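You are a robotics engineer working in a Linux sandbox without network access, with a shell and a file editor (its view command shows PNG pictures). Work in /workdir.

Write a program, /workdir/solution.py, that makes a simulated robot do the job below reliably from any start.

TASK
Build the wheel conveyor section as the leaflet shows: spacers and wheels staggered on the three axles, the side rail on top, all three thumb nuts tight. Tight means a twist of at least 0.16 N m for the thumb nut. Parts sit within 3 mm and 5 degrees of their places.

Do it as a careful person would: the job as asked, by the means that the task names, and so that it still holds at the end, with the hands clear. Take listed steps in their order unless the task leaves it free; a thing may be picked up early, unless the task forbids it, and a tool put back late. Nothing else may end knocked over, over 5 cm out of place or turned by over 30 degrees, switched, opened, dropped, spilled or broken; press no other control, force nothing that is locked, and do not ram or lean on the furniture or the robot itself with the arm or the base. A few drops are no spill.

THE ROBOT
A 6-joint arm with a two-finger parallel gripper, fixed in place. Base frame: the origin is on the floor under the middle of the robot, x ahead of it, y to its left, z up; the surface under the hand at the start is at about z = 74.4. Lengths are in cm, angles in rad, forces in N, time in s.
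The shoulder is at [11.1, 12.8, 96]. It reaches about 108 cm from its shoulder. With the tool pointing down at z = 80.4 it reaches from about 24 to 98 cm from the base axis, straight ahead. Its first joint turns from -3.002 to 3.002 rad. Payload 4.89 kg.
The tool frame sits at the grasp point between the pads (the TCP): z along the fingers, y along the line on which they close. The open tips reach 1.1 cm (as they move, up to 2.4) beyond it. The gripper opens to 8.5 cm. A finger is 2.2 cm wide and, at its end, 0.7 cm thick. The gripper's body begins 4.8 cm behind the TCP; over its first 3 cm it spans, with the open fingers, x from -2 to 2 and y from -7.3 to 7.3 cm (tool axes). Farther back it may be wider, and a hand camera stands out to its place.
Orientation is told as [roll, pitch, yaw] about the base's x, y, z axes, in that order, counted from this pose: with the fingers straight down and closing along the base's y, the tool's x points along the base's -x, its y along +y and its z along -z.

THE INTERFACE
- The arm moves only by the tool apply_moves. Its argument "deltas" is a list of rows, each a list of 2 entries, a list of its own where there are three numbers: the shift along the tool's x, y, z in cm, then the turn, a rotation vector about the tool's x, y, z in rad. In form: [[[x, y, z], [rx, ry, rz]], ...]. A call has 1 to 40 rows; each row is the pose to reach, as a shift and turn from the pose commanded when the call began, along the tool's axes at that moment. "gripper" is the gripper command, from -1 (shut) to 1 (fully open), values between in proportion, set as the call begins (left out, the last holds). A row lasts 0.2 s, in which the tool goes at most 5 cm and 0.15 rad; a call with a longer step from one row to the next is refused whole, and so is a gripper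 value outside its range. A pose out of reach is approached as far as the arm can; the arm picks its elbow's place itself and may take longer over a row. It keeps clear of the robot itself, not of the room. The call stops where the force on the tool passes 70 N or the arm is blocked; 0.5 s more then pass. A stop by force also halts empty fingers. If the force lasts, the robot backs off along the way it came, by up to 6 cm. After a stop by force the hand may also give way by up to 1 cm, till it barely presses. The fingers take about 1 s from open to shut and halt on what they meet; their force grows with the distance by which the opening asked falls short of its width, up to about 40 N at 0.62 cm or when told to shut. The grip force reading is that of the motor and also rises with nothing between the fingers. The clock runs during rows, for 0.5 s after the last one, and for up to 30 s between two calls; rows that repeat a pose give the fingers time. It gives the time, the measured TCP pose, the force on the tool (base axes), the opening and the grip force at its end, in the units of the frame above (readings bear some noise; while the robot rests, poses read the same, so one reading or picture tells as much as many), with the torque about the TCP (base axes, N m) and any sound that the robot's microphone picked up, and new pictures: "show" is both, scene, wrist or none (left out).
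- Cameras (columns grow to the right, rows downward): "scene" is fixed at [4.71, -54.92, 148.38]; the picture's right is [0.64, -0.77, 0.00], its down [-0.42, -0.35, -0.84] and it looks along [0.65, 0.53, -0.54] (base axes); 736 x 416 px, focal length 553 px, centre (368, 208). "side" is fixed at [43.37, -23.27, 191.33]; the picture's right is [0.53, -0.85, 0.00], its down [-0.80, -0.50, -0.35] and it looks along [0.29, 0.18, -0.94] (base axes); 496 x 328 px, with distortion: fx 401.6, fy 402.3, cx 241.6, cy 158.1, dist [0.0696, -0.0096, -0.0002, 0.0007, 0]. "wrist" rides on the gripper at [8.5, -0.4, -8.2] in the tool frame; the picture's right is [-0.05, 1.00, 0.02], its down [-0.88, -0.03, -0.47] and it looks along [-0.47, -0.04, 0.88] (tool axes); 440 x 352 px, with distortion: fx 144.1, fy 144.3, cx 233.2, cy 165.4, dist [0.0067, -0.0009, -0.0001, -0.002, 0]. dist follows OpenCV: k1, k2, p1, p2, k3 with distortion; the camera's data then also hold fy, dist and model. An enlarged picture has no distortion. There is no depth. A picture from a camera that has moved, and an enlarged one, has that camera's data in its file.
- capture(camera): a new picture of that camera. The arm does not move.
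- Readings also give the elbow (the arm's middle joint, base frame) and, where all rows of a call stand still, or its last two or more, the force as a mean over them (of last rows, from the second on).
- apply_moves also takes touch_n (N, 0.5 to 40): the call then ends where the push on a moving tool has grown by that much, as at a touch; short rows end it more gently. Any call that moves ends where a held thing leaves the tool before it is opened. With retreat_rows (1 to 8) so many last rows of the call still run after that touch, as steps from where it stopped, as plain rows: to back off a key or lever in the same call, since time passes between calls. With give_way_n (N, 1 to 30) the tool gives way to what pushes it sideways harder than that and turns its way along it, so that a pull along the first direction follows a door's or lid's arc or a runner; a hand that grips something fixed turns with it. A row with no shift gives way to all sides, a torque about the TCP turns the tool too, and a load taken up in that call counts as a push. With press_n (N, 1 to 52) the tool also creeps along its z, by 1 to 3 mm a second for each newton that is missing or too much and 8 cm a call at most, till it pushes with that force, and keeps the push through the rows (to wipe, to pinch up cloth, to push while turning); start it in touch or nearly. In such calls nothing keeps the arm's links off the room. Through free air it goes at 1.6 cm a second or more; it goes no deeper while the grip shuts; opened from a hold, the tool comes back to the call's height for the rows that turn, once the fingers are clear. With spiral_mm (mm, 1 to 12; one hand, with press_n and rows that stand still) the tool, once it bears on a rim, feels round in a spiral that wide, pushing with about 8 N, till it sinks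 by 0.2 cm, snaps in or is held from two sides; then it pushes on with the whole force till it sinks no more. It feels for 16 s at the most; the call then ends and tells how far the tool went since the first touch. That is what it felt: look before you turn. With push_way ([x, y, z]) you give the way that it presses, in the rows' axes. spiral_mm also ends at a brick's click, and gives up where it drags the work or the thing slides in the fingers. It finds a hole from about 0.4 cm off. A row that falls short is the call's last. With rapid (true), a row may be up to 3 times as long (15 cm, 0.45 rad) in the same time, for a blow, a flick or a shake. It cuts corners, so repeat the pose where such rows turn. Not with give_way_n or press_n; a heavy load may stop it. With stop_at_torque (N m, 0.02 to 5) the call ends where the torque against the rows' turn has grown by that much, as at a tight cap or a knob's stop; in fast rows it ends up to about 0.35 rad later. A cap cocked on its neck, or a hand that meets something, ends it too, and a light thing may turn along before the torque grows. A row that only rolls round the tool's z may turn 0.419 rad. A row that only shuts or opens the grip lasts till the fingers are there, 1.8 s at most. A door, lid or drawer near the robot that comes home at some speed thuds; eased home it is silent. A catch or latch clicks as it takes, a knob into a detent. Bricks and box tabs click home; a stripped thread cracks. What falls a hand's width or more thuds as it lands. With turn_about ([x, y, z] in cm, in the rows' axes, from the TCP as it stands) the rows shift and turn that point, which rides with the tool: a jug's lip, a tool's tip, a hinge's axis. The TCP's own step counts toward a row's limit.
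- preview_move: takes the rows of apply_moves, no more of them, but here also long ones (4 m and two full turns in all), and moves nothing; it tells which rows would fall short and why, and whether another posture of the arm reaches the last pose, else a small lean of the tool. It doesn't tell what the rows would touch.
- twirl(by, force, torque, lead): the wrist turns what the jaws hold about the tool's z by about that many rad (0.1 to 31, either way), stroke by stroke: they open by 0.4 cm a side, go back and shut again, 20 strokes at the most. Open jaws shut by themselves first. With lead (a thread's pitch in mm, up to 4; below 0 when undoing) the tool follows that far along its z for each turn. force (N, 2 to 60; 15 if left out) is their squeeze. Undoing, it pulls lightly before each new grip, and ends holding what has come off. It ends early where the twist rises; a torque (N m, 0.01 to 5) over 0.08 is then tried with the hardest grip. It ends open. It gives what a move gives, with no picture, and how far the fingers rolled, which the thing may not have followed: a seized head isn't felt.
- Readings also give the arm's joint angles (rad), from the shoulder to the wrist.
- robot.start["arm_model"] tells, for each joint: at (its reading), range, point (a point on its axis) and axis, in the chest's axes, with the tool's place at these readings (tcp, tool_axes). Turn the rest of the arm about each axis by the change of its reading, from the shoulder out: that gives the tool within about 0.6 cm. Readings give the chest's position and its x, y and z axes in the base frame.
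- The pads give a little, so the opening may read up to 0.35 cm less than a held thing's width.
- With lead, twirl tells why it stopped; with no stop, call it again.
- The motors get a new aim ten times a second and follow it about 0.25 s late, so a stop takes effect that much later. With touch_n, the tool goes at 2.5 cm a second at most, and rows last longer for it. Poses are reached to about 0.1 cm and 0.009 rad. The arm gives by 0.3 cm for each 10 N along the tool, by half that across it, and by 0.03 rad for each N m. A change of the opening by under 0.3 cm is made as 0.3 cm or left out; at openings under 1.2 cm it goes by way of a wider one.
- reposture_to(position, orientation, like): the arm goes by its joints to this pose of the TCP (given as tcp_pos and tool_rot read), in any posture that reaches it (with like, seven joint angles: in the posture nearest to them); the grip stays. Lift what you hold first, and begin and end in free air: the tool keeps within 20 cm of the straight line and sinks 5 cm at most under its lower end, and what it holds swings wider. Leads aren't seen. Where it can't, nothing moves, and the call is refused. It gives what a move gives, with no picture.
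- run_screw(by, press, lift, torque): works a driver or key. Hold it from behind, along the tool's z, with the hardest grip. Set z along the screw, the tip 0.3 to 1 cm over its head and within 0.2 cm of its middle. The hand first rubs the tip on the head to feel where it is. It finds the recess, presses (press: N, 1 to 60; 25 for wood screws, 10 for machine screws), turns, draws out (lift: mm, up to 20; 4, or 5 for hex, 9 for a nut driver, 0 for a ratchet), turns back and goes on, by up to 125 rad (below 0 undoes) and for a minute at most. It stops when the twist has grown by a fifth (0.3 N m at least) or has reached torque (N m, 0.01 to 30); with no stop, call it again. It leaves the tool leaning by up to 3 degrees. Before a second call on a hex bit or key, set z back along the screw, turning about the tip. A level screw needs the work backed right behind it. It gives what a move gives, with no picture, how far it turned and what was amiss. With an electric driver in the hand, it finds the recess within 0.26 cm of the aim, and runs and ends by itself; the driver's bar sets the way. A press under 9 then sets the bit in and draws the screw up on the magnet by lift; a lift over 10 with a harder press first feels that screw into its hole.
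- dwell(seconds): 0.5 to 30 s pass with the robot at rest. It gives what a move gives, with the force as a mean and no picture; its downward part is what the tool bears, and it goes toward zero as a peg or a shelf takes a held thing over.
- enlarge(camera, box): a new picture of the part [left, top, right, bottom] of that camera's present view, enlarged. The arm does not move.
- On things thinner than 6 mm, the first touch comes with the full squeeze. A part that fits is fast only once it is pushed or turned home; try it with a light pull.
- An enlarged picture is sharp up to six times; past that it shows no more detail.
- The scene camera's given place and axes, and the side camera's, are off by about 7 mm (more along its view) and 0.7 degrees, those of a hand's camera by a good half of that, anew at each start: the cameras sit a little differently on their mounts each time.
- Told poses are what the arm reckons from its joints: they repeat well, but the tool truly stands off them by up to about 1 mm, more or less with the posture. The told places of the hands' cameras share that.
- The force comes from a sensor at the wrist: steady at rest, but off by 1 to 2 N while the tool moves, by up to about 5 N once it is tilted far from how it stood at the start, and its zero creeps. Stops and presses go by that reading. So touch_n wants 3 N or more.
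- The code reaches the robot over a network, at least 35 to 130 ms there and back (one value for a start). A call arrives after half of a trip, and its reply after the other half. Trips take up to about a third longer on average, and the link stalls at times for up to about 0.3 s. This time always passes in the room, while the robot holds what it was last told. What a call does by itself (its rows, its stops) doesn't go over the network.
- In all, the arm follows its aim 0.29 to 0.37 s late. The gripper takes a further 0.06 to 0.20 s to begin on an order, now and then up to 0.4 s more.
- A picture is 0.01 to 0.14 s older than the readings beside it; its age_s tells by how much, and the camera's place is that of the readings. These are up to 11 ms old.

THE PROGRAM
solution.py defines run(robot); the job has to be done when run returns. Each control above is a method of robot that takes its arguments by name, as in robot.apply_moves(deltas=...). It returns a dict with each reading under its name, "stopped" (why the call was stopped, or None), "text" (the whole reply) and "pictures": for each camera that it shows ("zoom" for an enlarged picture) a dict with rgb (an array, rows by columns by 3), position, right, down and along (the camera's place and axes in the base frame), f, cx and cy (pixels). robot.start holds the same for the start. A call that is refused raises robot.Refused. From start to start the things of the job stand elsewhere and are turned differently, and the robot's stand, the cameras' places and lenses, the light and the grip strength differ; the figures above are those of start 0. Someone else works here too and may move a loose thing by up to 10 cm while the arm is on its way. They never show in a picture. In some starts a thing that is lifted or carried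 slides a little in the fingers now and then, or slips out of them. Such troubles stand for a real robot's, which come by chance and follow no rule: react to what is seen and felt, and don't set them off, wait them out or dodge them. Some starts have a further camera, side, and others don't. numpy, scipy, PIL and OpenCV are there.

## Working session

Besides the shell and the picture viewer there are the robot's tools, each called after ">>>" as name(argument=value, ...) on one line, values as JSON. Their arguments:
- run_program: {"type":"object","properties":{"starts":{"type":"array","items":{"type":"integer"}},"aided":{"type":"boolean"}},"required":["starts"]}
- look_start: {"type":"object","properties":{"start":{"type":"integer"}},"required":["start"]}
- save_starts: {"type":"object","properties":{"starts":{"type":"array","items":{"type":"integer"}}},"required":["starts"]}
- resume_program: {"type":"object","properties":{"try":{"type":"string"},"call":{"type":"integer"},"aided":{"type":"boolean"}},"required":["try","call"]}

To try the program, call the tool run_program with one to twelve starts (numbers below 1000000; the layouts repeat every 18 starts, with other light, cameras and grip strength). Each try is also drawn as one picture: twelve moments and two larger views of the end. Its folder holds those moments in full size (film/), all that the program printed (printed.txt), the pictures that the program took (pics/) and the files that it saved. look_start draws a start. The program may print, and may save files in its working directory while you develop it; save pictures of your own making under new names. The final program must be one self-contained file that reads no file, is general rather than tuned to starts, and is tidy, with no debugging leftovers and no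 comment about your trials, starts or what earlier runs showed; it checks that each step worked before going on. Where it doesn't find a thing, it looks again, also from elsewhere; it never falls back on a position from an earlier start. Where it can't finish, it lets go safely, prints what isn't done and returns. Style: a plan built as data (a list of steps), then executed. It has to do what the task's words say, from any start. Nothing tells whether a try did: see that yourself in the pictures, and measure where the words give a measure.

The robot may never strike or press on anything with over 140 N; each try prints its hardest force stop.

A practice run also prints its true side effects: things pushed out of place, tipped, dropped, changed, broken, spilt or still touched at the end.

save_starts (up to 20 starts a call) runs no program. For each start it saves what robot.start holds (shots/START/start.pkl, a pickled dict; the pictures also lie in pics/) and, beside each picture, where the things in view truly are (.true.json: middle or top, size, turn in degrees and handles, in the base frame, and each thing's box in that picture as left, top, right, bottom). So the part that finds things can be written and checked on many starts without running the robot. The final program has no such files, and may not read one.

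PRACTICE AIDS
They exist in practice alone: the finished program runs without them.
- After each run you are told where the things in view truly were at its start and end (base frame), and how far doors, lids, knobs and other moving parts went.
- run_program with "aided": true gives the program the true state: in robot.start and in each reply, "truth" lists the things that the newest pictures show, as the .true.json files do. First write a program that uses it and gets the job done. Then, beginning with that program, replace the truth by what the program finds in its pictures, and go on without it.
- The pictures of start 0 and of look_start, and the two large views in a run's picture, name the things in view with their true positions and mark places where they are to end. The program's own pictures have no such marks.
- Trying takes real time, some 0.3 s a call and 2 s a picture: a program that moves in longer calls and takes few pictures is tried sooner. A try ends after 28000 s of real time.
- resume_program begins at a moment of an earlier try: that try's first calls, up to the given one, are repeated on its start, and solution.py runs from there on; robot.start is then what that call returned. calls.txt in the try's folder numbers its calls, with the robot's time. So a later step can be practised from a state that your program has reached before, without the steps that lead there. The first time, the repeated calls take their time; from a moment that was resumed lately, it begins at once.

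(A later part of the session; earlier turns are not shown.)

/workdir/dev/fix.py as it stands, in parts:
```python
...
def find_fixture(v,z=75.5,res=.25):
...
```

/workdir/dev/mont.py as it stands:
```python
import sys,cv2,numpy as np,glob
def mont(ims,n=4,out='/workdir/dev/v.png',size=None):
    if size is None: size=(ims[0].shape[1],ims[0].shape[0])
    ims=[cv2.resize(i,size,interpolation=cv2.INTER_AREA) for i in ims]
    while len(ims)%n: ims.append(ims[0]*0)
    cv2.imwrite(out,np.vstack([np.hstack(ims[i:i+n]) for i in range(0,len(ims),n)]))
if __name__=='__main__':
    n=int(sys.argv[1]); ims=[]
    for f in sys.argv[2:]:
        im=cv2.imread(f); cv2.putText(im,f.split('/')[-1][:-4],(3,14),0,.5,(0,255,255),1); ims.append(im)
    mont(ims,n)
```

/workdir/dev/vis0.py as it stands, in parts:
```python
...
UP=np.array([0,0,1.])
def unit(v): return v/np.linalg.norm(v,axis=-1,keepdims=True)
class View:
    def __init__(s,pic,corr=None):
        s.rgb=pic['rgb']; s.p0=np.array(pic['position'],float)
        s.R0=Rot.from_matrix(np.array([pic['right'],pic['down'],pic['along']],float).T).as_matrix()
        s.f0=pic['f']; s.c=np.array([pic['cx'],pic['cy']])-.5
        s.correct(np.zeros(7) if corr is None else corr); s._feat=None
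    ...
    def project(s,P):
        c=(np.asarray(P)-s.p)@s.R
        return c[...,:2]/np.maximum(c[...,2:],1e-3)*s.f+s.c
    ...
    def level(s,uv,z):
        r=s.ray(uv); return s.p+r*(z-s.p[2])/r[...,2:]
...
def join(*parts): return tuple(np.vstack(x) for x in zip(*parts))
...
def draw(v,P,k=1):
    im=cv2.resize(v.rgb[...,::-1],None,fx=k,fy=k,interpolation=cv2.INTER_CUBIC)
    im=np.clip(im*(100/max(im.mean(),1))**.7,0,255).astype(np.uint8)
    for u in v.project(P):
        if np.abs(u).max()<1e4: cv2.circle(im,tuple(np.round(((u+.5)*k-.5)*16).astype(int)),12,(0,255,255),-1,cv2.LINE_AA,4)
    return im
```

View /workdir/dev/v.png

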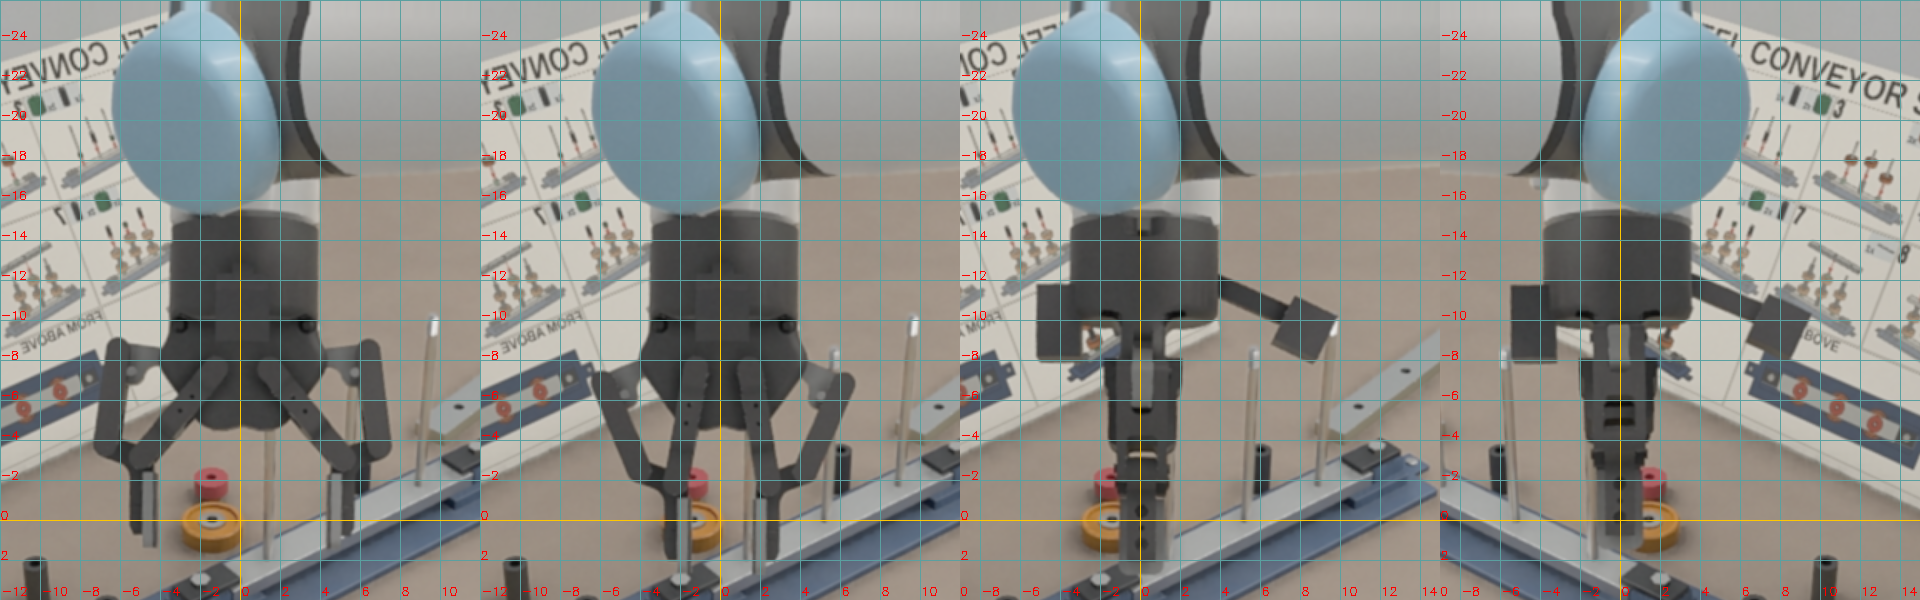

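```bash
cd /workdir; cat > dev/leafgeo.py <<'E'
import sys; sys.path.insert(0,'dev')
from vis0 import *
import json,glob,fix
ref=cv2.imread('dev/leafref.png'); W,H=400,300
k0,d0=cv2.AffineFeature_create(cv2.SIFT_create(),2).detectAndCompute(cv2.GaussianBlur(cv2.cvtColor(ref,cv2.COLOR_BGR2GRAY),(0,0),1.0),None)
s2=cv2.SIFT_create()
for s in range(1,18):
    d=pickle.load(open(f'shots/{s}/start.pkl','rb')); v=View(d['pictures']['scene'])
    th=[t for f in glob.glob(f'shots/{s}/pics/*.true.json') for t in json.load(open(f))['things']]; z0=th[0]['foot_top_z'][0]
    gi=cv2.cvtColor(cv2.resize(v.rgb,None,fx=2,fy=2,interpolation=cv2.INTER_CUBIC),cv2.COLOR_RGB2GRAY)
    k1,d1=s2.detectAndCompute(gi,None)
    m=sorted(cv2.BFMatcher().match(d1,d0),key=lambda x:x.distance)[:120]
    Hm,inl=cv2.findHomography(np.float32([k0[x.trainIdx].pt for x in m]),np.float32([k1[x.queryIdx].pt for x in m]),cv2.RANSAC,3)
    q=cv2.perspectiveTransform(np.float32([[[0,0],[W,0],[W,H],[0,H]]]),Hm)[0]/2-.25
    def C(x):
        n=np.array([np.cos(x[2]),np.sin(x[2]),0]); t=np.cross(UP,n); c=np.array([x[0],x[1],z0]); u=x[4]*n+x[5]*UP
        return np.array([c+t*x[3]/2+u,c-t*x[3]/2+u,c-t*x[3]/2,c+t*x[3]/2])
    b=v.level(q[2:],z0).mean(0)
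    x=least_squares(lambda x:(v.project(C(x))-q).ravel(),[b[0],b[1],np.arctan2(b[1],b[0]),40,15,25]).x
    c=[o for p in d['pictures'].values() for o in fix.find_fixture(fix.View(p))]
    F=np.median([o[0] for o in c],0); a=min(c,key=lambda o:np.linalg.norm(o[0]-F))[1]; n=np.array([-np.sin(a),np.cos(a)]); n*=np.sign(n@F); t=np.array([-n[1],n[0]])
    P=np.array([k['centre'][:2] for k in th])-F
    print(s,'leaf n,t %.0f %.0f dyaw %.0f  w %.1f back %.1f up %.1f'%((x[:2]-F)@n,(x[:2]-F)@t,np.degrees(x[2]-np.arctan2(n[1],n[0])),*x[3:]),'| parts n %.0f %.0f t %.0f %.0f'%((P@n).min(),(P@n).max(),(P@t).min(),(P@t).max()),'| robot n,t %.0f %.0f'%(-F@n,-F@t))
E
python3 dev/leafgeo.py; python3 - <<'E'
import sys; sys.path.insert(0,'dev')
from vis0 import *
L=pickle.load(open('data/c26.pkl','rb')); x,s,tips=pickle.load(open('data/k26.pkl','rb')); s=1.081
t=unit(tips[2]-tips[0]); t[2]=0; n=np.cross(t,UP); o=np.array([*tips[1][:2],74.15])
def box(a,b,z,a0=0):
    u=np.linspace(-1,1,40)[:,None]
    return np.vstack([o+s*((a0+a*u)*t+k*b*n+z*UP) for k in(-1,1)]+[o+s*((a0+k*a)*t+b*u[::3]*n+z*UP) for k in(-1,1)])
P=np.vstack([box(17,4.2,.8),box(12,1.5,3.2),box(2.2,1.5,3.7,12.7),box(2.2,1.5,3.7,-12.7),box(1.1,1.2,.5,18.1)])
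v=View([e for e in L if e['tag']=='over'][0]['pic'],x); a=draw(v,P,2)
G=pickle.load(open('data/g26.pkl','rb')); v=View([e for e in G if e['tag']=='fixture'][0]['pic']); v.c+=np.array([(1688-1440)/480*736,(660-600)/240*416])-v.project(tips[1])
cv2.imwrite('dev/v.png',np.hstack([a[150:650],cv2.resize(draw(v,P,2),(885,500),interpolation=cv2.INTER_AREA)]))
E
```

```text
1 leaf n,t 27 3 dyaw -9  w 42.1 back 14.9 up 26.1 | parts n -26 20 t -48 35 | robot n,t -67 1
2 leaf n,t 24 -12 dyaw 6  w 39.9 back 14.1 up 24.9 | parts n -14 19 t -41 53 | robot n,t -71 4
3 leaf n,t 20 11 dyaw -14  w 44.0 back 15.9 up 27.3 | parts n -27 26 t -53 50 | robot n,t -72 8
4 leaf n,t 25 9 dyaw -3  w 42.5 back 15.1 up 26.7 | parts n -27 14 t -52 32 | robot n,t -57 -4
5 leaf n,t 24 -10 dyaw -5  w 45.6 back 16.1 up 28.6 | parts n -23 16 t -49 41 | robot n,t -71 7
6 leaf n,t 25 4 dyaw 1  w 44.3 back 15.8 up 27.4 | parts n -22 14 t -45 30 | robot n,t -77 -3
7 leaf n,t 24 1 dyaw 12  w 40.0 back 14.4 up 24.9 | parts n -15 15 t -39 42 | robot n,t -57 11
8 leaf n,t 29 8 dyaw -4  w 45.9 back 16.1 up 28.4 | parts n -21 17 t -50 55 | robot n,t -59 17
9 leaf n,t 26 6 dyaw 7  w 43.5 back 15.8 up 26.7 | parts n -22 19 t -45 37 | robot n,t -70 4
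10 leaf n,t 24 -6 dyaw -1  w 42.8 back 15.3 up 26.3 | parts n -25 19 t -40 51 | robot n,t -56 -26
11 leaf n,t 25 -4 dyaw -7  w 42.6 back 15.2 up 26.1 | parts n -27 17 t -39 50 | robot n,t -71 11
12 leaf n,t 30 7 dyaw -2  w 40.9 back 14.5 up 25.6 | parts n -21 24 t -45 40 | robot n,t -62 9
13 leaf n,t 26 8 dyaw -2  w 40.6 back 14.5 up 25.6 | parts n -23 19 t -46 40 | robot n,t -71 -4
14 leaf n,t 29 -1 dyaw 4  w 41.5 back 15.0 up 25.5 | parts n -30 21 t -46 45 | robot n,t -60 9
15 leaf n,t 27 -2 dyaw 0  w 39.3 back 14.1 up 23.9 | parts n -31 14 t -44 50 | robot n,t -68 -8
16 leaf n,t 22 -11 dyaw 3  w 44.0 back 16.3 up 26.3 | parts n -28 16 t -45 42 | robot n,t -60 38
17 leaf n,t 23 -9 dyaw -3  w 43.4 back 15.5 up 26.7 | parts n -26 23 t -52 41 | robot n,t -71 13
```

View /workdir/dev/v.png

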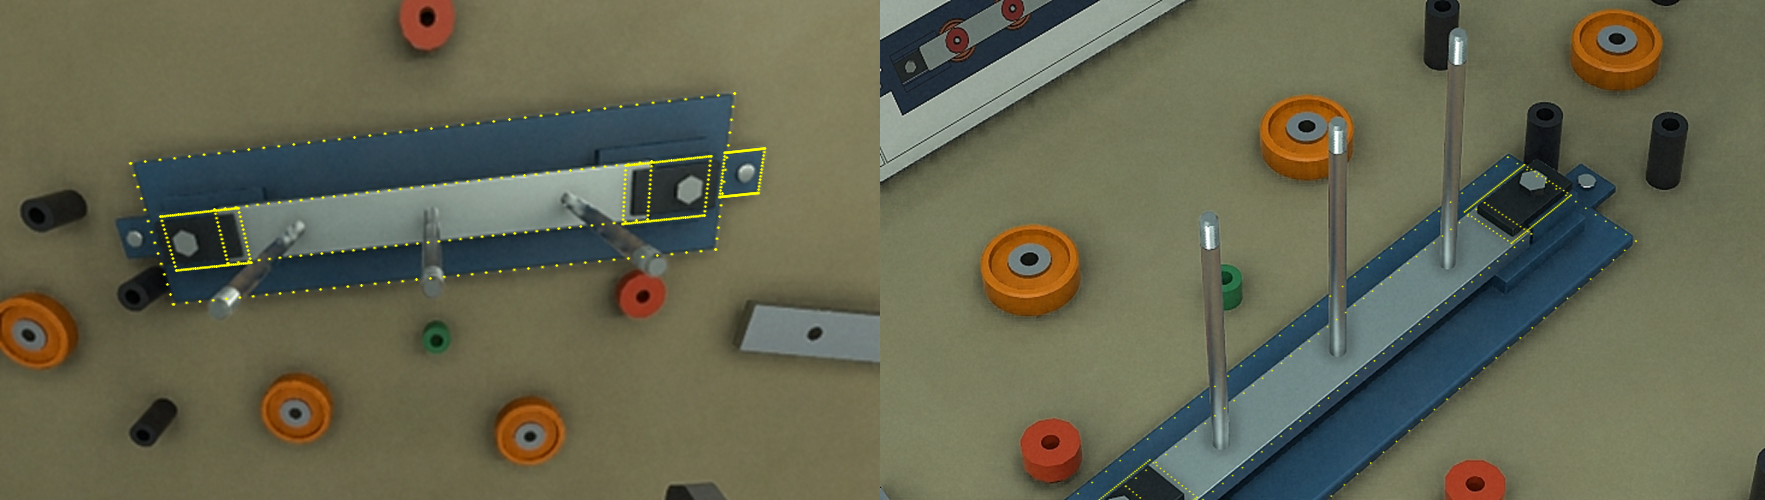

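```bash
mkdir -p /workdir/src && cd /workdir && cat > src/a_shapes.py <<'E'
"""Builds the wheel conveyor section.

The hand camera is calibrated on the loose wheels, then the axles and all parts are
measured by fitting their shapes to its pictures. Each part is looked at before it is
taken, measured again in the fingers, threaded by feel and checked on its axle.
Lengths are in cm, angles in rad, forces in N.
"""
import itertools

import cv2
import numpy as np
from scipy.optimize import least_squares
from scipy.spatial.transform import Rotation

SHORT, LONG, WHEEL, RAIL, NUT = "short spacer", "long spacer", "wheel", "side rail", "thumb nut"

# The leaflet's layers from the bottom up, one entry for each axle.
LAYERS = [
    (SHORT, LONG, SHORT),
    (WHEEL, WHEEL, WHEEL),
    (LONG, LONG, LONG),
    (WHEEL, WHEEL, WHEEL),
    (LONG, SHORT, LONG),
]
AXLE_NAMES = ("right", "middle", "left")
NUT_TORQUE = 0.28

# The kit's proportions. Its scale, like every place, is measured at run time.
HALF_SIZE = {
    SHORT: (0.9, 0.9, 0.7), LONG: (0.9, 0.9, 1.9), WHEEL: (2.4, 2.4, 0.8),
    NUT: (1.38, 1.38, 0.95), RAIL: (12.0, 1.5, 0.6), "axle": (0.4, 0.4, 7.45),
    "plate": (16.8, 4.1, 0.4), "tabs": (19.3, 1.3, 0.45), "pedestal": (3.3, 2.6, 1.0),
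    "clamp": (2.2, 1.6, 2.05), "leaflet": (0.5, 0.37, 0.01),
}
# Round things: where the outer wall begins and ends, and the circles on either face.
ROUND = {
    SHORT: (-0.7, 0.7, (0.445,), (0.445,)),
    LONG: (-1.9, 1.9, (0.445,), (0.445,)),
    WHEEL: (-0.68, 0.68, (0.445, 1.05, 1.99), (0.445, 1.05, 1.99)),
    NUT: (-0.25, 0.95, (0.42, 0.9), (0.435,)),
    "axle": (5.9, 7.28, (), (0.295,)),
}
COLOUR = {WHEEL: "warm", NUT: "warm", SHORT: "green", LONG: "dark", RAIL: "grey"}
BORE = 0.445
AXLE_PITCH = 7.6
BED_HEIGHT = 3.2
TIP_HEIGHT = 18.1
THREAD_LENGTH = 1.6
THREAD_LEAD_MM = 1.25
ROUGH_TABLE_Z = 74.4

UP = np.array([0.0, 0.0, 1.0])
TOOL_DOWN = np.diag([-1.0, 1.0, -1.0])


class Mishap(Exception):
    """An attempt went wrong and may be made again."""


class GiveUp(Exception):
    """A step can't be done."""


# ---------------------------------------------------------------- geometry

def norm(v):
    return np.linalg.norm(v, axis=-1)


def unit(v):
    return v / np.maximum(norm(v), 1e-12)[..., None]


def wrap(angle):
    return (angle + np.pi) % (2 * np.pi) - np.pi


def heading(v):
    return np.arctan2(v[1], v[0])


def turn(vector):
    return Rotation.from_rotvec(vector).as_matrix()


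def turn_vector(matrix):
    return Rotation.from_matrix(matrix).as_rotvec()


def swing(a, b):
    """The rotation vector of the least turn that takes direction a to b."""
    axis = np.cross(a, b)
    if norm(axis) < 1e-9:
        axis = np.cross(a, [0.6, 0.8, 0.0])
    return unit(axis) * np.arccos(np.clip(a @ b, -1, 1))


def tool_axes(yaw, lean=0.0):
    """The tool pointing down; a positive lean raises the camera's side."""
    return turn(yaw * UP) @ turn([0, lean, 0]) @ TOOL_DOWN


def at_height(point, z):
    return np.array([point[0], point[1], z])


def lattice(*ranges):
    return np.stack(np.meshgrid(*ranges, indexing="ij"), -1).reshape(-1, len(ranges)).astype(float)


def span(limit, step):
    count = int(round(limit / step))
    return np.arange(-count, count + 1) * step


def arc(radius, height, middle=0.0, half=np.pi, count=40):
    """Points and tangents of an arc about the z axis."""
    a = middle + half * ((np.arange(count) + 0.5) * 2 / count - 1)
    c, s = np.cos(a), np.sin(a)
    return np.c_[radius * c, radius * s, np.full(count, height)], np.c_[-s, c, 0 * a]


def segment(a, b, count):
    """Points and tangents of a straight edge."""
    a, b = np.asarray(a, float), np.asarray(b, float)
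    return a + np.linspace(0.05, 0.95, count)[:, None] * (b - a), np.tile(unit(b - a), (count, 1))


class Solid:
    """A thing of the job at a pose: a cylinder about its own z, or a box."""

    def __init__(self, kind, centre, axes, scale):
        self.kind, self.centre, self.axes, self.scale = kind, np.asarray(centre, float), axes, scale
        self.half = np.array(HALF_SIZE[kind]) * scale
        self.quality = 0.0

    @property
    def axis(self):
        return self.axes[:, 2]

    @property
    def top(self):
        return self.centre + self.half[2] * self.axis

    @property
    def bottom(self):
        return self.centre - self.half[2] * self.axis

    @property
    def lowest(self):
        return self.corners(whole=True)[:, 2].min()

    def moved(self, shift=0.0, spin=(0, 0, 0), growth=0.0):
        return Solid(self.kind, self.centre + shift, turn(spin) @ self.axes, self.scale * (1 + growth))

    def flipped(self):
        return Solid(self.kind, self.centre, self.axes * [1, -1, -1], self.scale)

    def out_of(self, pos, axes):
        """This solid, given in the frame (pos, axes), in the base frame."""
        return Solid(self.kind, pos + axes @ self.centre, axes @ self.axes, self.scale)

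    def into(self, pos, axes):
        return self.out_of(-axes.T @ pos, axes.T)

    def corners(self, whole=False):
        """Points whose hull is the coloured body or, if whole, the entire thing."""
        radius, _, height = HALF_SIZE[self.kind]
        if self.kind in ROUND:
            low, high, under, over = ROUND[self.kind]
            rings = [(radius, low), (radius, high)]
            if whole:
                rings += [(max(under, default=radius), -height), (max(over), height)]
            local = np.vstack([CIRCLE * [r, r, z] for r, z in rings])
        else:
            local = CUBE * HALF_SIZE[self.kind]
        return self.centre + self.scale * local @ self.axes.T

    def distance(self, points):
        """How far the points are from the surface; negative inside."""
        local = np.abs((points - self.centre) @ self.axes)
        if self.kind in ROUND:
            over = np.stack([np.hypot(local[..., 0], local[..., 1]), local[..., 2]], -1) - self.half[1:]
        else:
            over = local - self.half
        return norm(np.maximum(over, 0)) + np.minimum(over.max(-1), 0)

    def edges(self, eye):
        """Points and tangents of the edges that show from the eye."""
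        eye = (eye - self.centre) @ self.axes / self.scale
        lines = self._round_edges(eye) if self.kind in ROUND else self._box_edges(eye)
        points, tangents = (np.vstack(column) for column in zip(*lines))
        return self.centre + self.scale * points @ self.axes.T, tangents @ self.axes.T

    def _round_edges(self, eye):
        radius, _, height = HALF_SIZE[self.kind]
        low, high, under, over = ROUND[self.kind]
        facing = heading(eye)
        graze = np.arccos(radius / max(norm(eye[:2]), radius))
        lines = []
        for side, end, circles in ((-1, low, under), (1, high, over)):
            if side * eye[2] - height > 0.1 * norm(eye):
                lines += [arc(radius, end)] + [arc(r, side * height) for r in circles]
            elif graze > 0.6:
                lines.append(arc(radius, end, facing, 0.9 * graze, 24))
        if graze > 0.6:
            for a in (facing - graze, facing + graze):
                x, y = radius * np.cos(a), radius * np.sin(a)
                lines.append(segment((x, y, low), (x, y, high), 10))
        return lines

    def _box_edges(self, eye):
        x, y, z = HALF_SIZE[self.kind]
        z = np.copysign(z, eye[2])
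        lines = []
        for side in (-1, 1):
            lines.append(segment((-x, side * y, z), (x, side * y, z), 50))
            lines.append(segment((side * x, -y, z), (side * x, y, z), 12))
        if self.kind == RAIL:
            points, tangents = arc(BORE, z, count=32)
            lines += [(points + [k * AXLE_PITCH, 0, 0], tangents) for k in (-1, 0, 1)]
        return lines


CUBE = lattice((-1, 1), (-1, 1), (-1, 1))
CIRCLE = arc(1.0, 1.0, count=20)[0]


E
cat > src/b_vision.py <<'E'
# ---------------------------------------------------------------- pictures

def log_tones(rgb):
    """Brightness and two colour ratios, all logarithmic."""
    logs = np.log(rgb + 8.0)
    return logs.mean(-1), logs[..., ::2] - logs[..., 1:2]


def sample(image, pixels, outside=None):
    """The image's values at an array of pixel places."""
    grid = np.clip(pixels, -9e3, 9e3).astype(np.float32).reshape(-1, pixels.shape[-2], 2)
    border = cv2.BORDER_REPLICATE if outside is None else cv2.BORDER_CONSTANT
    values = cv2.remap(image, grid, None, cv2.INTER_LINEAR, borderMode=border, borderValue=outside or 0)
    return values.reshape(pixels.shape[:-1] + image.shape[2:])


def fill_hull(image, pixels, value=1):
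    corners = np.round(np.clip(pixels, -9e3, 9e3) * 8).astype(np.int32)
    return cv2.fillConvexPoly(image, cv2.convexHull(corners), value, shift=3)


def outer_contours(mask):
    return cv2.findContours(mask.astype(np.uint8), cv2.RETR_EXTERNAL, cv2.CHAIN_APPROX_NONE)[0]


def disc(size):
    return cv2.getStructuringElement(cv2.MORPH_ELLIPSE, (size, size))


class View:
    """A picture with its camera."""

    def __init__(self, picture, correction=np.zeros(6)):
        self.image = cv2.GaussianBlur(np.asarray(picture["rgb"], np.float32), (0, 0), 0.8)
        self.size = np.array(self.image.shape[1::-1])
        self.focal = float(picture["f"])
        self.middle = np.array([picture["cx"], picture["cy"]]) - 0.5
        axes = np.array([picture["right"], picture["down"], picture["along"]], float).T
        self.told = np.array(picture["position"], float), turn(turn_vector(axes))
        self.correct(correction)
        self.hidden = np.zeros(self.image.shape[:2], np.float32)
        self.masks = {}

    def correct(self, correction):
        pos, axes = self.told
        self.eye, self.axes = pos + axes @ correction[:3], axes @ turn(correction[3:6])

    def depth(self, points):
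        return np.maximum((points - self.eye) @ self.axes[:, 2], 0.05)

    def project(self, points):
        flat = (points - self.eye) @ self.axes[:, :2]
        return flat / self.depth(points)[..., None] * self.focal + self.middle

    def ray(self, pixels):
        return unit((pixels - self.middle) / self.focal @ self.axes[:, :2].T + self.axes[:, 2])

    def on_level(self, pixels, z):
        ray = self.ray(pixels)
        return self.eye + ray * (z - self.eye[2]) / np.minimum(ray[..., 2:], -0.02)

    def hide(self, hulls):
        """Marks the parts of the picture that these hulls cover."""
        for corners in hulls:
            if self.depth(corners).max() > 1:
                fill_hull(self.hidden, self.project(corners))
        self.hidden = cv2.dilate(self.hidden, disc(5))

    def shows(self, points):
        return sample(self.hidden, self.project(points), outside=1) < 0.01

    def across(self, points, tangents):
        """The pixels of edge points and the edges' normals there."""
        pixels = self.project(points)
        along = unit(self.project(points + 0.01 * tangents) - pixels)
        return pixels, along[..., ::-1] * [1, -1]

    def nearest_edges(self, pixels, normals, reach):
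        """The offset along each normal to the likeliest edge, and how distinct that is."""
        offsets = span(reach + 1.5, 0.5)
        line = pixels[:, None] + offsets[:, None] * normals[:, None]
        along = (normals[:, ::-1] * [1, -1])[:, None]
        profile = sum(sample(self.image, line + k * along) for k in (-1.5, 0, 1.5)) / 3
        slope = norm(profile[:, 2:] - profile[:, :-2])
        before, here, after, offsets = slope[:, :-2], slope[:, 1:-1], slope[:, 2:], offsets[2:-2]
        peaks = here * ((here >= before) & (here > after))
        best = np.argmax(np.sqrt(peaks) * np.exp(-0.5 * (offsets / reach) ** 2), 1)
        at = np.arange(len(best)), best
        finer = 0.25 * (before[at] - after[at]) / np.minimum(before[at] - 2 * here[at] + after[at], -1e-6)
        return offsets[best] + np.clip(finer, -0.5, 0.5), np.clip((peaks[at] - 1.0) / 3, 0, 1)


def scan(solids, views, shifts, blur=0.05):
    """The one of these solids, under one of these shifts, whose edges show best."""
    best, best_score = None, -1.0
    for solid in solids:
        score = np.zeros(len(shifts))
        for view in views:
            points, tangents = solid.edges(view.eye)
            points = points[::2] + shifts[:, None]
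            pixels, normals = view.across(points, tangents[::2])
            step = normals * max(1.0, blur * view.focal / max(view.depth(solid.centre), 5))
            contrast = norm(sample(view.image, pixels + step) - sample(view.image, pixels - step))
            score += (contrast / (contrast + 10) * view.shows(points)).mean(1)
        if score.max() > best_score:
            best, best_score = solid.moved(shifts[score.argmax()]), score.max()
    return best


def fit(solid, views, shift, spin=(0, 0, 0), growth=0.0, frame=np.eye(3), reaches=(0.25, 0.12, 0.06, 0.06)):
    """Draws the solid's edges onto those in the views.

    shift, spin (along the frame's axes) and growth tell how far it may be off. The
    result's quality is the share of its unhidden edges that were found.
    """
    basis = np.zeros((7, 7))
    basis[:3, :3], basis[3:6, 3:6], basis[6, 6] = frame * shift, frame * spin, growth
    gone = np.zeros(7)
    for reach in reaches:
        rows = []
        for view in views:
            points, tangents = solid.edges(view.eye)
            shown = view.shows(points)
            if shown.sum() < 10:
                continue
            points, tangents = points[shown], tangents[shown]
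            pixels, normals = view.across(points, tangents)
            per_cm = view.focal / np.median(view.depth(points))
            reach_px = np.clip(reach * per_cm, 2, 25)
            offset, weight = view.nearest_edges(pixels, normals, reach_px)
            outward = (normals * (pixels - view.middle)).sum(1)
            pull = np.c_[normals * view.focal, -outward] @ view.axes.T / view.depth(points)[:, None]
            lever = points - solid.centre
            slopes = np.c_[pull, np.cross(lever, pull), (lever * pull).sum(1)] @ basis
            limits = np.tile([0.35 * reach_px, max(0.9, 0.035 * per_cm)], (len(points), 1))
            rows.append(np.c_[slopes, offset, weight, limits])
        if not rows:
            return solid.moved()
        rows = np.vstack(rows)
        slopes, (offset, weight, soft, near) = rows[:, :7], rows[:, 7:].T
        step = np.zeros(7)
        for _ in range(8):
            trust = weight / (1 + ((offset - slopes @ step) / soft) ** 2) ** 2
            step = np.linalg.solve((slopes.T * trust) @ slopes + np.eye(7), slopes.T @ (trust * offset) - gone)
        gone += step
        change = basis @ step
        solid = solid.moved(change[:3], change[3:6], change[6])
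        solid.quality = (weight * (np.abs(offset - slopes @ step) < near)).sum() / max(len(rows), 50)
    return solid


def coverage(solid, views):
    """The area of the solid's outline that has its colour, less the area that has not."""
    total = 0.0
    for view in views:
        evidence = view.masks[COLOUR[solid.kind]][::2, ::2]
        inside = fill_hull(np.zeros(evidence.shape, np.uint8), view.project(solid.corners()) / 2)
        total += evidence[inside > 0].sum() * (2 * view.depth(solid.centre) / view.focal) ** 2
    return total / len(views)


def blue_plates(view, z):
    """Middle and direction of each blue patch that has about the fixture's size."""
    step = 0.3
    xs, ys = np.arange(-70, 115, step), np.arange(-115, 115, step)
    ground = lattice(xs, ys, [z]).reshape(len(xs), len(ys), 3)
    tint = log_tones(sample(view.image, view.project(ground), outside=0))[1]
    found = []
    for level in np.arange(0.0, 0.7, 0.1):
        mask = cv2.morphologyEx((tint[..., 1] - tint[..., 0] > level).astype(np.uint8), cv2.MORPH_OPEN, disc(3))
        mask = cv2.morphologyEx(mask, cv2.MORPH_CLOSE, disc(21))
        for contour in outer_contours(cv2.morphologyEx(mask, cv2.MORPH_OPEN, disc(11))):
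            box = cv2.boxPoints(cv2.minAreaRect(contour))[:, ::-1] * step + [xs[0], ys[0]]
            across, along = sorted((box[1] - box[0], box[2] - box[1]), key=norm)
            full = cv2.contourArea(contour) * step ** 2 > 0.7 * norm(across) * norm(along)
            if full and 27 < norm(along) < 43 and 6 < norm(across) < 12 and 35 < norm(box.mean(0)) < 100:
                found.append((at_height(box.mean(0), z), heading(along)))
    return found


def agreed_plates(found):
    """Merges findings of the same patch; the one found most often comes first."""
    merged = []
    while found:
        group = max(([g for g in found if norm(g[0] - f[0]) < 6] for f in found), key=len)
        found = [f for f in found if not any(f is g for g in group)]
        direction = np.angle(sum(np.exp(2j * g[1]) for g in group)) / 2
        merged.append((np.median([g[0] for g in group], 0), direction))
    return merged


E
cat > src/c_arm.py <<'E'
# ---------------------------------------------------------------- the arm

FULL_OPENING = 8.5
FINGER_HALF_WIDTH = 1.1
PALM_DEPTH = 4.8
SIDEWAYS_GIVE = 0.015


def finger_reach(width):
    """How far the fingertips stand beyond the TCP at this opening."""
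    return np.sqrt(5.7 ** 2 - (width / 2 - 0.63) ** 2) - 3.3


def finger_boxes(width):
    """Opposite corners of the pads, the fingers and the knuckles, in the tool frame."""
    y, z, x = width / 2, finger_reach(width), FINGER_HALF_WIDTH
    boxes = [((-x, y, z - 0.6), (x, y + 0.75, z)),
             ((-x, y, z - 3.8), (x, y + 1.45, z - 0.6)),
             ((-1.9, 0.7 * y, -5.0), (1.9, y + 3.2, z - 3.9))]
    return [np.array(box) * [1, side, 1] for box in boxes for side in (-1, 1)]


BODY_BOX = np.array([(-2.0, -6.9, -9.8), (2.0, 6.9, -PALM_DEPTH)])
BACK_BOX = np.array([(-5.5, -2.0, -11.9), (-3.0, 2.0, -7.9)])


def box_skin(box, spacing):
    """Points on the faces of a box."""
    low, high = box.min(0), box.max(0)
    points = lattice(*(np.linspace(a, b, int(np.ceil((b - a) / spacing)) + 1) for a, b in zip(low, high)))
    return points[(np.isclose(points, low) | np.isclose(points, high)).any(1)]


class Arm:
    """Moves the tool to poses in the base frame and takes the hand camera's pictures."""

    def __init__(self, robot):
        self.robot = robot
        self.read(robot.start)
        self.aim = self.pose
        self.correction = np.zeros(6)
        self.lens = View(robot.capture(camera="wrist")["pictures"]["wrist"])
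        self.lens.told = self.axes.T @ (self.lens.eye - self.pos), self.axes.T @ self.lens.axes
        self.lens.correct(self.correction)

        model = robot.start["arm_model"]
        point, axis = np.array(model["point"]), np.array(model["axis"])
        wrist = point[5] + axis[5] * ((point[6] - point[5]) @ axis[5])
        self.shoulder = np.array(robot.start["chest position"]) + point[0]
        self.length = sum(norm(np.cross(point[b] - point[a], axis[1])) for a, b in ((1, 3), (3, 4)))
        self.side_offset = (wrist - point[0]) @ axis[1]
        self.wrist_offset = abs((wrist - point[4]) @ axis[5])
        self.tool_length = norm(np.array(model["tcp"]) - wrist)

    @property
    def pose(self):
        return self.pos, self.axes

    def read(self, reply):
        self.pos = np.array(reply["tcp_pos"], float)
        self.axes = Rotation.from_euler("xyz", reply["tool_rot"]).as_matrix() @ TOOL_DOWN
        self.force = np.array(reply.get("mean force", reply["ft_force"]), float)
        self.width = float(reply["width"])

    def recalibrate(self, correction):
        self.correction = correction
        self.lens.correct(correction)

    def bearing(self, point):
        """The first joint's angle when the wrist is over this point."""
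        out = (point - self.shoulder)[:2]
        return heading(out) - np.arcsin(min(self.side_offset / norm(out), 1))

    def wrist_joints(self, pos, axes):
        """The middles of the three wrist joints, from the tool inward."""
        wrist = pos - self.tool_length * axes[:, 2]
        side = turn(self.bearing(wrist) * UP)[:, 1]
        bend = wrist - self.wrist_offset * unit(np.cross(axes[:, 2], side))
        return np.array([wrist, bend, bend - self.side_offset * side])

    def attitude(self, pos, axes):
        """The tool's tilt vector and its yaw, counted the way that the last joint can go."""
        tilt = swing(-UP, axes[:, 2])
        bearing = self.bearing(pos - self.tool_length * axes[:, 2])
        return tilt, bearing + wrap(heading(-turn(-tilt) @ axes[:, 0]) - bearing)

    def strain(self, pos, axes):
        """0 for an easy pose, rising to 1 at the limits of the arm."""
        wrist, bend, inner = self.wrist_joints(pos, axes)
        roll = np.arctan2((wrist - bend) @ axes[:, 1], (bend - wrist) @ axes[:, 0])
        yaw = self.attitude(pos, axes)[1] - self.bearing(wrist)
        return max(0.0,
                   (norm(inner - self.shoulder) / self.length - 0.96) / 0.032,
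                   (30 - norm((wrist - self.shoulder)[:2])) / 8,
                   (max(abs(roll), abs(yaw)) - 2.75) / 0.2,
                   abs(roll + yaw) - 2,
                   (abs(axes[:, 2] @ unit(bend - inner)) - 0.7) / 0.2)

    def skin(self, width):
        """Points on the hand in the tool frame, and the room that each one needs."""
        fingers = finger_boxes(width)
        camera = box_skin(np.array([(-1.4, -1.4, -2.9), (1.4, 1.4, 0.0)]), 1.0) @ self.lens.axes.T + self.lens.eye
        bracket = segment((3.7, 0, -11.2), camera.mean(0), 5)[0]
        barrel = [arc(3.8, z, count=18)[0] for z in np.arange(-9.8, -20, -1.6)]
        tips = np.vstack([box_skin(box, 0.75) for box in fingers[:4]])
        rest = np.vstack([box_skin(box, 1.4) for box in fingers[4:] + [BODY_BOX, BACK_BOX]]
                         + barrel + [camera, bracket])
        return np.vstack([tips, rest]), np.r_[np.full(len(tips), 0.15), np.full(len(rest), 0.6)]

    def follow(self, poses, **options):
        """Runs through the poses, a row each. Returns whether a touch ended the move."""
        while poses:
            pos, axes = self.aim
            rows = [[(p - pos) @ axes, turn_vector(axes.T @ a)] for p, a in poses[:40]]
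            rows = list(itertools.takewhile(lambda row: norm(row[1]) < 2.8, rows))
            reply = self.robot.apply_moves(deltas=np.array(rows).tolist(), **options)
            self.read(reply)
            self.aim, poses = poses[len(rows) - 1], poses[len(rows):]
            stopped = str(reply["stopped"] or "")
            if "as much as was asked" in stopped:
                way = unit(self.aim[0] - pos)
                self.aim = pos + way * ((self.pos - pos) @ way), self.aim[1]
                return True
            if stopped or "out of reach" in reply["text"]:
                self.aim = self.pose
                raise Mishap(stopped.split(";")[0] or "a pose was out of reach")
        return False

    def glide(self, poses, step=3.5, rest=0, **options):
        """Follows a finely drawn path, starting and ending softly."""
        poses = [self.aim] + poses
        places = np.array([p for p, _ in poses])
        turns = [turn_vector(b[1] @ a[1].T) for a, b in zip(poses, poses[1:])]
        rows = np.maximum(norm(np.diff(places, axis=0)) / step, norm(np.array(turns)) / 0.13)
        clock = np.r_[0, np.cumsum(rows + 1e-6)]
        paces = np.ones(int(np.ceil(clock[-1])))
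        if step > 1 and clock[-1] > 0.3:
            paces = np.r_[0.3, 0.65, paces[1:], 0.65, 0.3]
        path = []
        for where in np.interp(np.cumsum(paces) / paces.sum() * clock[-1], clock, np.arange(len(poses))):
            i = min(int(where), len(turns) - 1)
            share = where - i
            path.append((places[i] + share * (places[i + 1] - places[i]), turn(share * turns[i]) @ poses[i][1]))
        return self.follow(path + path[-1:] * rest, **options)

    def move(self, pos, axes=None, **options):
        return self.glide([(pos, self.aim[1] if axes is None else axes)], **options)

    def trim(self, pos, axes):
        """Goes to a pose in free air and works off what error the readings show."""
        for _ in range(3):
            self.move(pos, axes, step=1.0)
            if norm(self.pos - pos) < 0.08 and norm(turn_vector(self.axes @ axes.T)) < 0.005:
                return
            self.aim = self.pose

    def grip(self, width):
        command = float(np.clip(2 * width / FULL_OPENING - 1, -1, 1))
        self.follow([self.aim], gripper=command)
        for _ in range(4):
            before = self.width
            if abs(before - width) < 0.2:
                break
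            self.follow([self.aim])
            if abs(self.width - before) < 0.05:
                break

    def twirl(self, **options):
        reply = self.robot.twirl(**options)
        self.read(reply)
        self.aim = self.pose
        return reply["text"]

    def picture(self, box):
        box = [int(round(edge)) for edge in box]
        return View(self.robot.enlarge(camera="wrist", box=box)["pictures"]["zoom"], self.correction)

    def faces(self, point):
        """Whether the point lies in the hand camera's field."""
        pixel = self.lens.project((point - self.pos) @ self.axes)
        return bool(np.all(pixel > 10) and np.all(pixel < self.lens.size - 10))

    def look(self, point, radius):
        """An enlarged picture of the ball with this radius about the point."""
        lens = self.lens
        ball = unit(lattice(*[(-1, 0, 1)] * 3)) * radius
        pixels = np.clip(lens.project((point + ball - self.pos) @ self.axes), 0, lens.size)
        half = lens.size / 2 * np.clip((np.ptp(pixels, axis=0) / lens.size).max(), 1 / 6, 1)
        middle = np.clip((pixels.min(0) + pixels.max(0)) / 2, half, lens.size - half)
        return self.picture([*(middle - half), *(middle + half)])

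    def tiles(self):
        """Overlapping enlarged pictures of the camera's field ahead of the palm."""
        for corner in lattice((0, 0.3, 0.6), (0, 0.22, 0.44)):
            yield self.picture([*(corner * self.lens.size), *((corner + 0.4) * self.lens.size)])

    def outline(self):
        """Hulls of the parts of the hand that its camera can see."""
        boxes = finger_boxes(self.width) + [BODY_BOX]
        return [self.pos + (box.mean(0) + CUBE * (np.ptp(box, axis=0) / 2 + 0.1)) @ self.axes.T for box in boxes]


E
cat > src/d_bench.py <<'E'
# ---------------------------------------------------------------- the bench

class Bench:
    """What is known of the table, the fixture, the leaflet and the parts."""

    def __init__(self):
        self.origin = np.array([0.0, 0.0, ROUGH_TABLE_Z])
        self.axes = np.eye(3)
        self.scale = 1.0
        self.tints = {}
        self.axles = []
        self.leaflet = []
        self.loose = []
        self.mounted = []
        self.seats = [BED_HEIGHT] * 3

    @property
    def table(self):
        return self.origin[2]

    @property
    def facing(self):
        """The yaw at which the hand looks squarely at the fixture from the robot's side."""
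        return heading(-self.axes[:, 1])

    def set_fixture(self, middle, direction):
        """The fixture's frame: x along the axles to the robot's left, y toward the robot."""
        self.origin = at_height(middle, self.table)
        self.axes = turn(direction * UP)
        if self.axes[:, 1] @ middle > 0:
            self.axes = turn((direction + np.pi) * UP)

    def point(self, left, front, height):
        return self.origin + self.axes @ np.array([left, front, height], float)

    def piece(self, kind, left, height):
        """A solid on the fixture's middle line, its foot at this height; both unscaled."""
        middle = self.point(left * self.scale, 0, (height + HALF_SIZE[kind][2]) * self.scale)
        return Solid(kind, middle, self.axes, self.scale)

    def base(self):
        pedestals = [self.piece("pedestal", side * 12.2, 0) for side in (-1, 1)]
        return [self.piece("plate", 0, 0), self.piece("tabs", 0, 0)] + pedestals

    def bed(self):
        return self.piece(RAIL, 0, BED_HEIGHT - 2 * HALF_SIZE[RAIL][2])

    def clamps(self):
        return [self.piece("clamp", side * 13.0, 0) for side in (-1, 1)]

    def obstacles(self, without=()):
        fixture = self.base() + [self.bed()] + self.clamps() + self.axles
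        return [s for s in fixture + self.leaflet + self.mounted + self.loose if s not in without]

    def place_of(self, kind, axle):
        """Where the next part on this axle is to sit."""
        drop = (TIP_HEIGHT - self.seats[axle] - HALF_SIZE[kind][2]) * self.scale
        return Solid(kind, self.axles[axle].top - drop * UP, self.axes, self.scale)

    def add_mounted(self, kind, axle):
        self.mounted.append(self.place_of(kind, axle))
        for index in range(3) if kind == RAIL else [axle]:
            self.seats[index] += 2 * HALF_SIZE[kind][2]

    def learn_tints(self, view):
        """Takes the colours of the table, the plate and the bare metal from a view of the fixture."""
        patches = {"table": lattice(span(24, 1), (-12, -9, 9, 12), [0]),
                   "blue": lattice(span(14, 0.5), (3.0, 3.3), [0.8]),
                   "grey": lattice(span(10, 0.5), (-0.5, 0, 0.5), [BED_HEIGHT])}
        for name, points in patches.items():
            pixels = view.project(self.origin + self.scale * points @ self.axes.T)
            self.tints[name] = np.median(log_tones(sample(view.image, pixels))[1], 0)

    def colours(self, view):
        """Sorts the view's pixels by colour."""
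        light, tint = log_tones(view.image)
        table, grey = self.tints["table"], self.tints["grey"]
        to_table, to_grey, to_blue = (norm(tint - self.tints[name]) for name in ("table", "grey", "blue"))
        bare = to_table < np.minimum(to_grey, 0.15)
        light = light - np.percentile(light[bare] if bare.mean() > 0.05 else light, 60)
        warm = tint[..., 0] > max(table[0], grey[0]) + 0.18
        green = (tint[..., 0] < min(table[0], grey[0]) - 0.15) & (tint[..., 1] < grey[1] - 0.14)
        plain = ~warm & ~green & (to_grey < to_blue)
        dark = plain & ((light < -0.75) | (light < -0.4) & (to_grey < to_table))
        return {"table": bare & ~dark, "warm": warm, "green": green, "dark": dark,
                "grey": plain & (to_grey < to_table) & (light > -0.7)}

    def interpret(self, view, hand):
        """Gives the view a map for each colour: 1 on loose things, 0 where unknown, else -1."""
        view.hide(hand + [s.moved(growth=0.02).corners(whole=True) for s in self.axles + self.mounted])
        alike = {"dark": self.clamps(), "grey": [self.bed()] + self.clamps() + self.base()[1:2]}
        for name, mask in self.colours(view).items():
            unknown = view.hidden.copy()
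            known = self.base() + [self.bed()] + self.clamps() if name == "table" else alike.get(name, [])
            for solid in known + self.leaflet:
                if view.depth(solid.corners()).min() > 1:
                    fill_hull(unknown, view.project(solid.corners()))
            mask = cv2.morphologyEx((mask & (unknown == 0)).astype(np.uint8), cv2.MORPH_OPEN, disc(3))
            if name != "table":
                cv2.drawContours(mask, outer_contours(mask), -1, 1, cv2.FILLED)
            view.masks[name] = (2 * mask.astype(np.float32) - 1) * (unknown == 0)
        return view

    def resting_poses(self, kind, place):
        """The ways that a part can rest on the table, in groups that differ only in yaw."""
        yaws = [turn(a * UP) for a in np.arange(0, np.pi, np.pi / (60 if kind == RAIL else 12))]
        on_side = [yaw @ turn([np.pi / 2, 0, 0]) for yaw in yaws]
        groups = [yaws if kind == RAIL else yaws[:1], on_side]
        if kind == NUT:
            groups += [[axes * [1, -1, -1] for axes in group] for group in groups]
        groups = [[Solid(kind, place, axes, self.scale) for axes in group] for group in groups]
        return [[s.moved((self.table - group[0].lowest) * UP) for s in group] for group in groups]

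    def detect(self, view, kinds):
        """The loose parts of these kinds in an interpreted view, taken to rest on the table."""
        found = []
        for colour in sorted({COLOUR[kind] for kind in kinds}):
            same = [kind for kind in COLOUR if COLOUR[kind] == colour]
            least, widest = (30, 45) if RAIL in same else (1.5, 20)
            for contour in outer_contours(view.masks[colour] > 0):
                shape = view.on_level(contour[:, 0], self.table)
                place = (shape.min(0) + shape.max(0)) / 2
                extent = np.ptp(shape, axis=0).max()
                steep = unit(view.eye - place)[2] > 0.45
                if steep and extent < widest and cv2.contourArea(shape[:, :2].astype(np.float32)) > least:
                    found += self._explain_patch(view, same, contour, place, extent)
        return [part for part in found if part.kind in kinds]

    def _explain_patch(self, view, kinds, contour, place, extent):
        """Covers one coloured patch with the outlines of parts, seen on the table's plane."""
        step, margin = (0.3, 9) if RAIL in kinds else (0.1, 2.5)
        ticks = span(extent / 2 + margin, step)
        ground = (place + lattice(ticks, ticks, [0])).reshape(len(ticks), len(ticks), 3)
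        own = cv2.drawContours(np.zeros_like(view.hidden), [contour], -1, 1, cv2.FILLED)
        evidence = sample(np.minimum(view.masks[COLOUR[kinds[0]]], own), view.project(ground), outside=0)
        bare = sample(view.masks["table"], view.project(ground), outside=0)

        def shadow(solid, size):
            points = view.on_level(view.project(solid.corners()), self.table) - place
            return fill_hull(np.zeros((size, size), np.float32), points[:, 1::-1] / step + size // 2)

        def best_match(group):
            matches = []
            for solid in group:
                stencil = shadow(solid, 2 * int((norm(solid.half) + 5) / step) + 1)
                _, gain, _, (j, i) = cv2.minMaxLoc(cv2.filter2D(evidence, -1, stencil, borderType=cv2.BORDER_REPLICATE))
                matches.append((gain, gain / stencil.sum(), solid.moved(ground[i, j] - place)))
            return max(matches, key=lambda match: match[0])

        parts = []
        for _ in range(4):
            if (evidence > 0.5).sum() * step ** 2 < 1.5:
                break
            matches = [best_match(group) for kind in kinds for group in self.resting_poses(kind, place)]
            matches = [match for match in matches if match[1] > 0.4]
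            if not matches:
                break
            most = max(match[0] for match in matches)
            fits = [(gain / most, fit(solid, [view], (0.5, 0.5, 0.02), (0, 0, 0.2)))
                    for gain, _, solid in matches if gain > 0.7 * most]
            part = max(fits, key=lambda f: 0.5 * f[0] + f[1].quality + 0.1 * (f[1].axis[2] > 0.9))[1]
            inside = shadow(part, len(ticks))
            around = bare[cv2.dilate(inside, disc(17)) > cv2.dilate(inside, disc(7))]
            evidence[cv2.dilate(inside, disc(5)) > 0] = -0.2
            pixels = view.project(part.corners())
            framed = np.all(pixels > 0) and np.all(pixels < view.size)
            if framed and part.quality > 0.35 and around.size and (around < -0.5).mean() < 0.6:
                parts.append(part)
        return parts

    def revise(self, view, kinds):
        """Brings the list of loose parts up to date with an interpreted view."""
        def gone(part):
            points = part.centre + 0.7 * (part.corners() - part.centre)
            return sample(view.masks[COLOUR[part.kind]], view.project(points), outside=0).mean() < -0.5

        self.loose = [part for part in self.loose if not gone(part)]
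        found = self.detect(view, kinds)
        for part in found:
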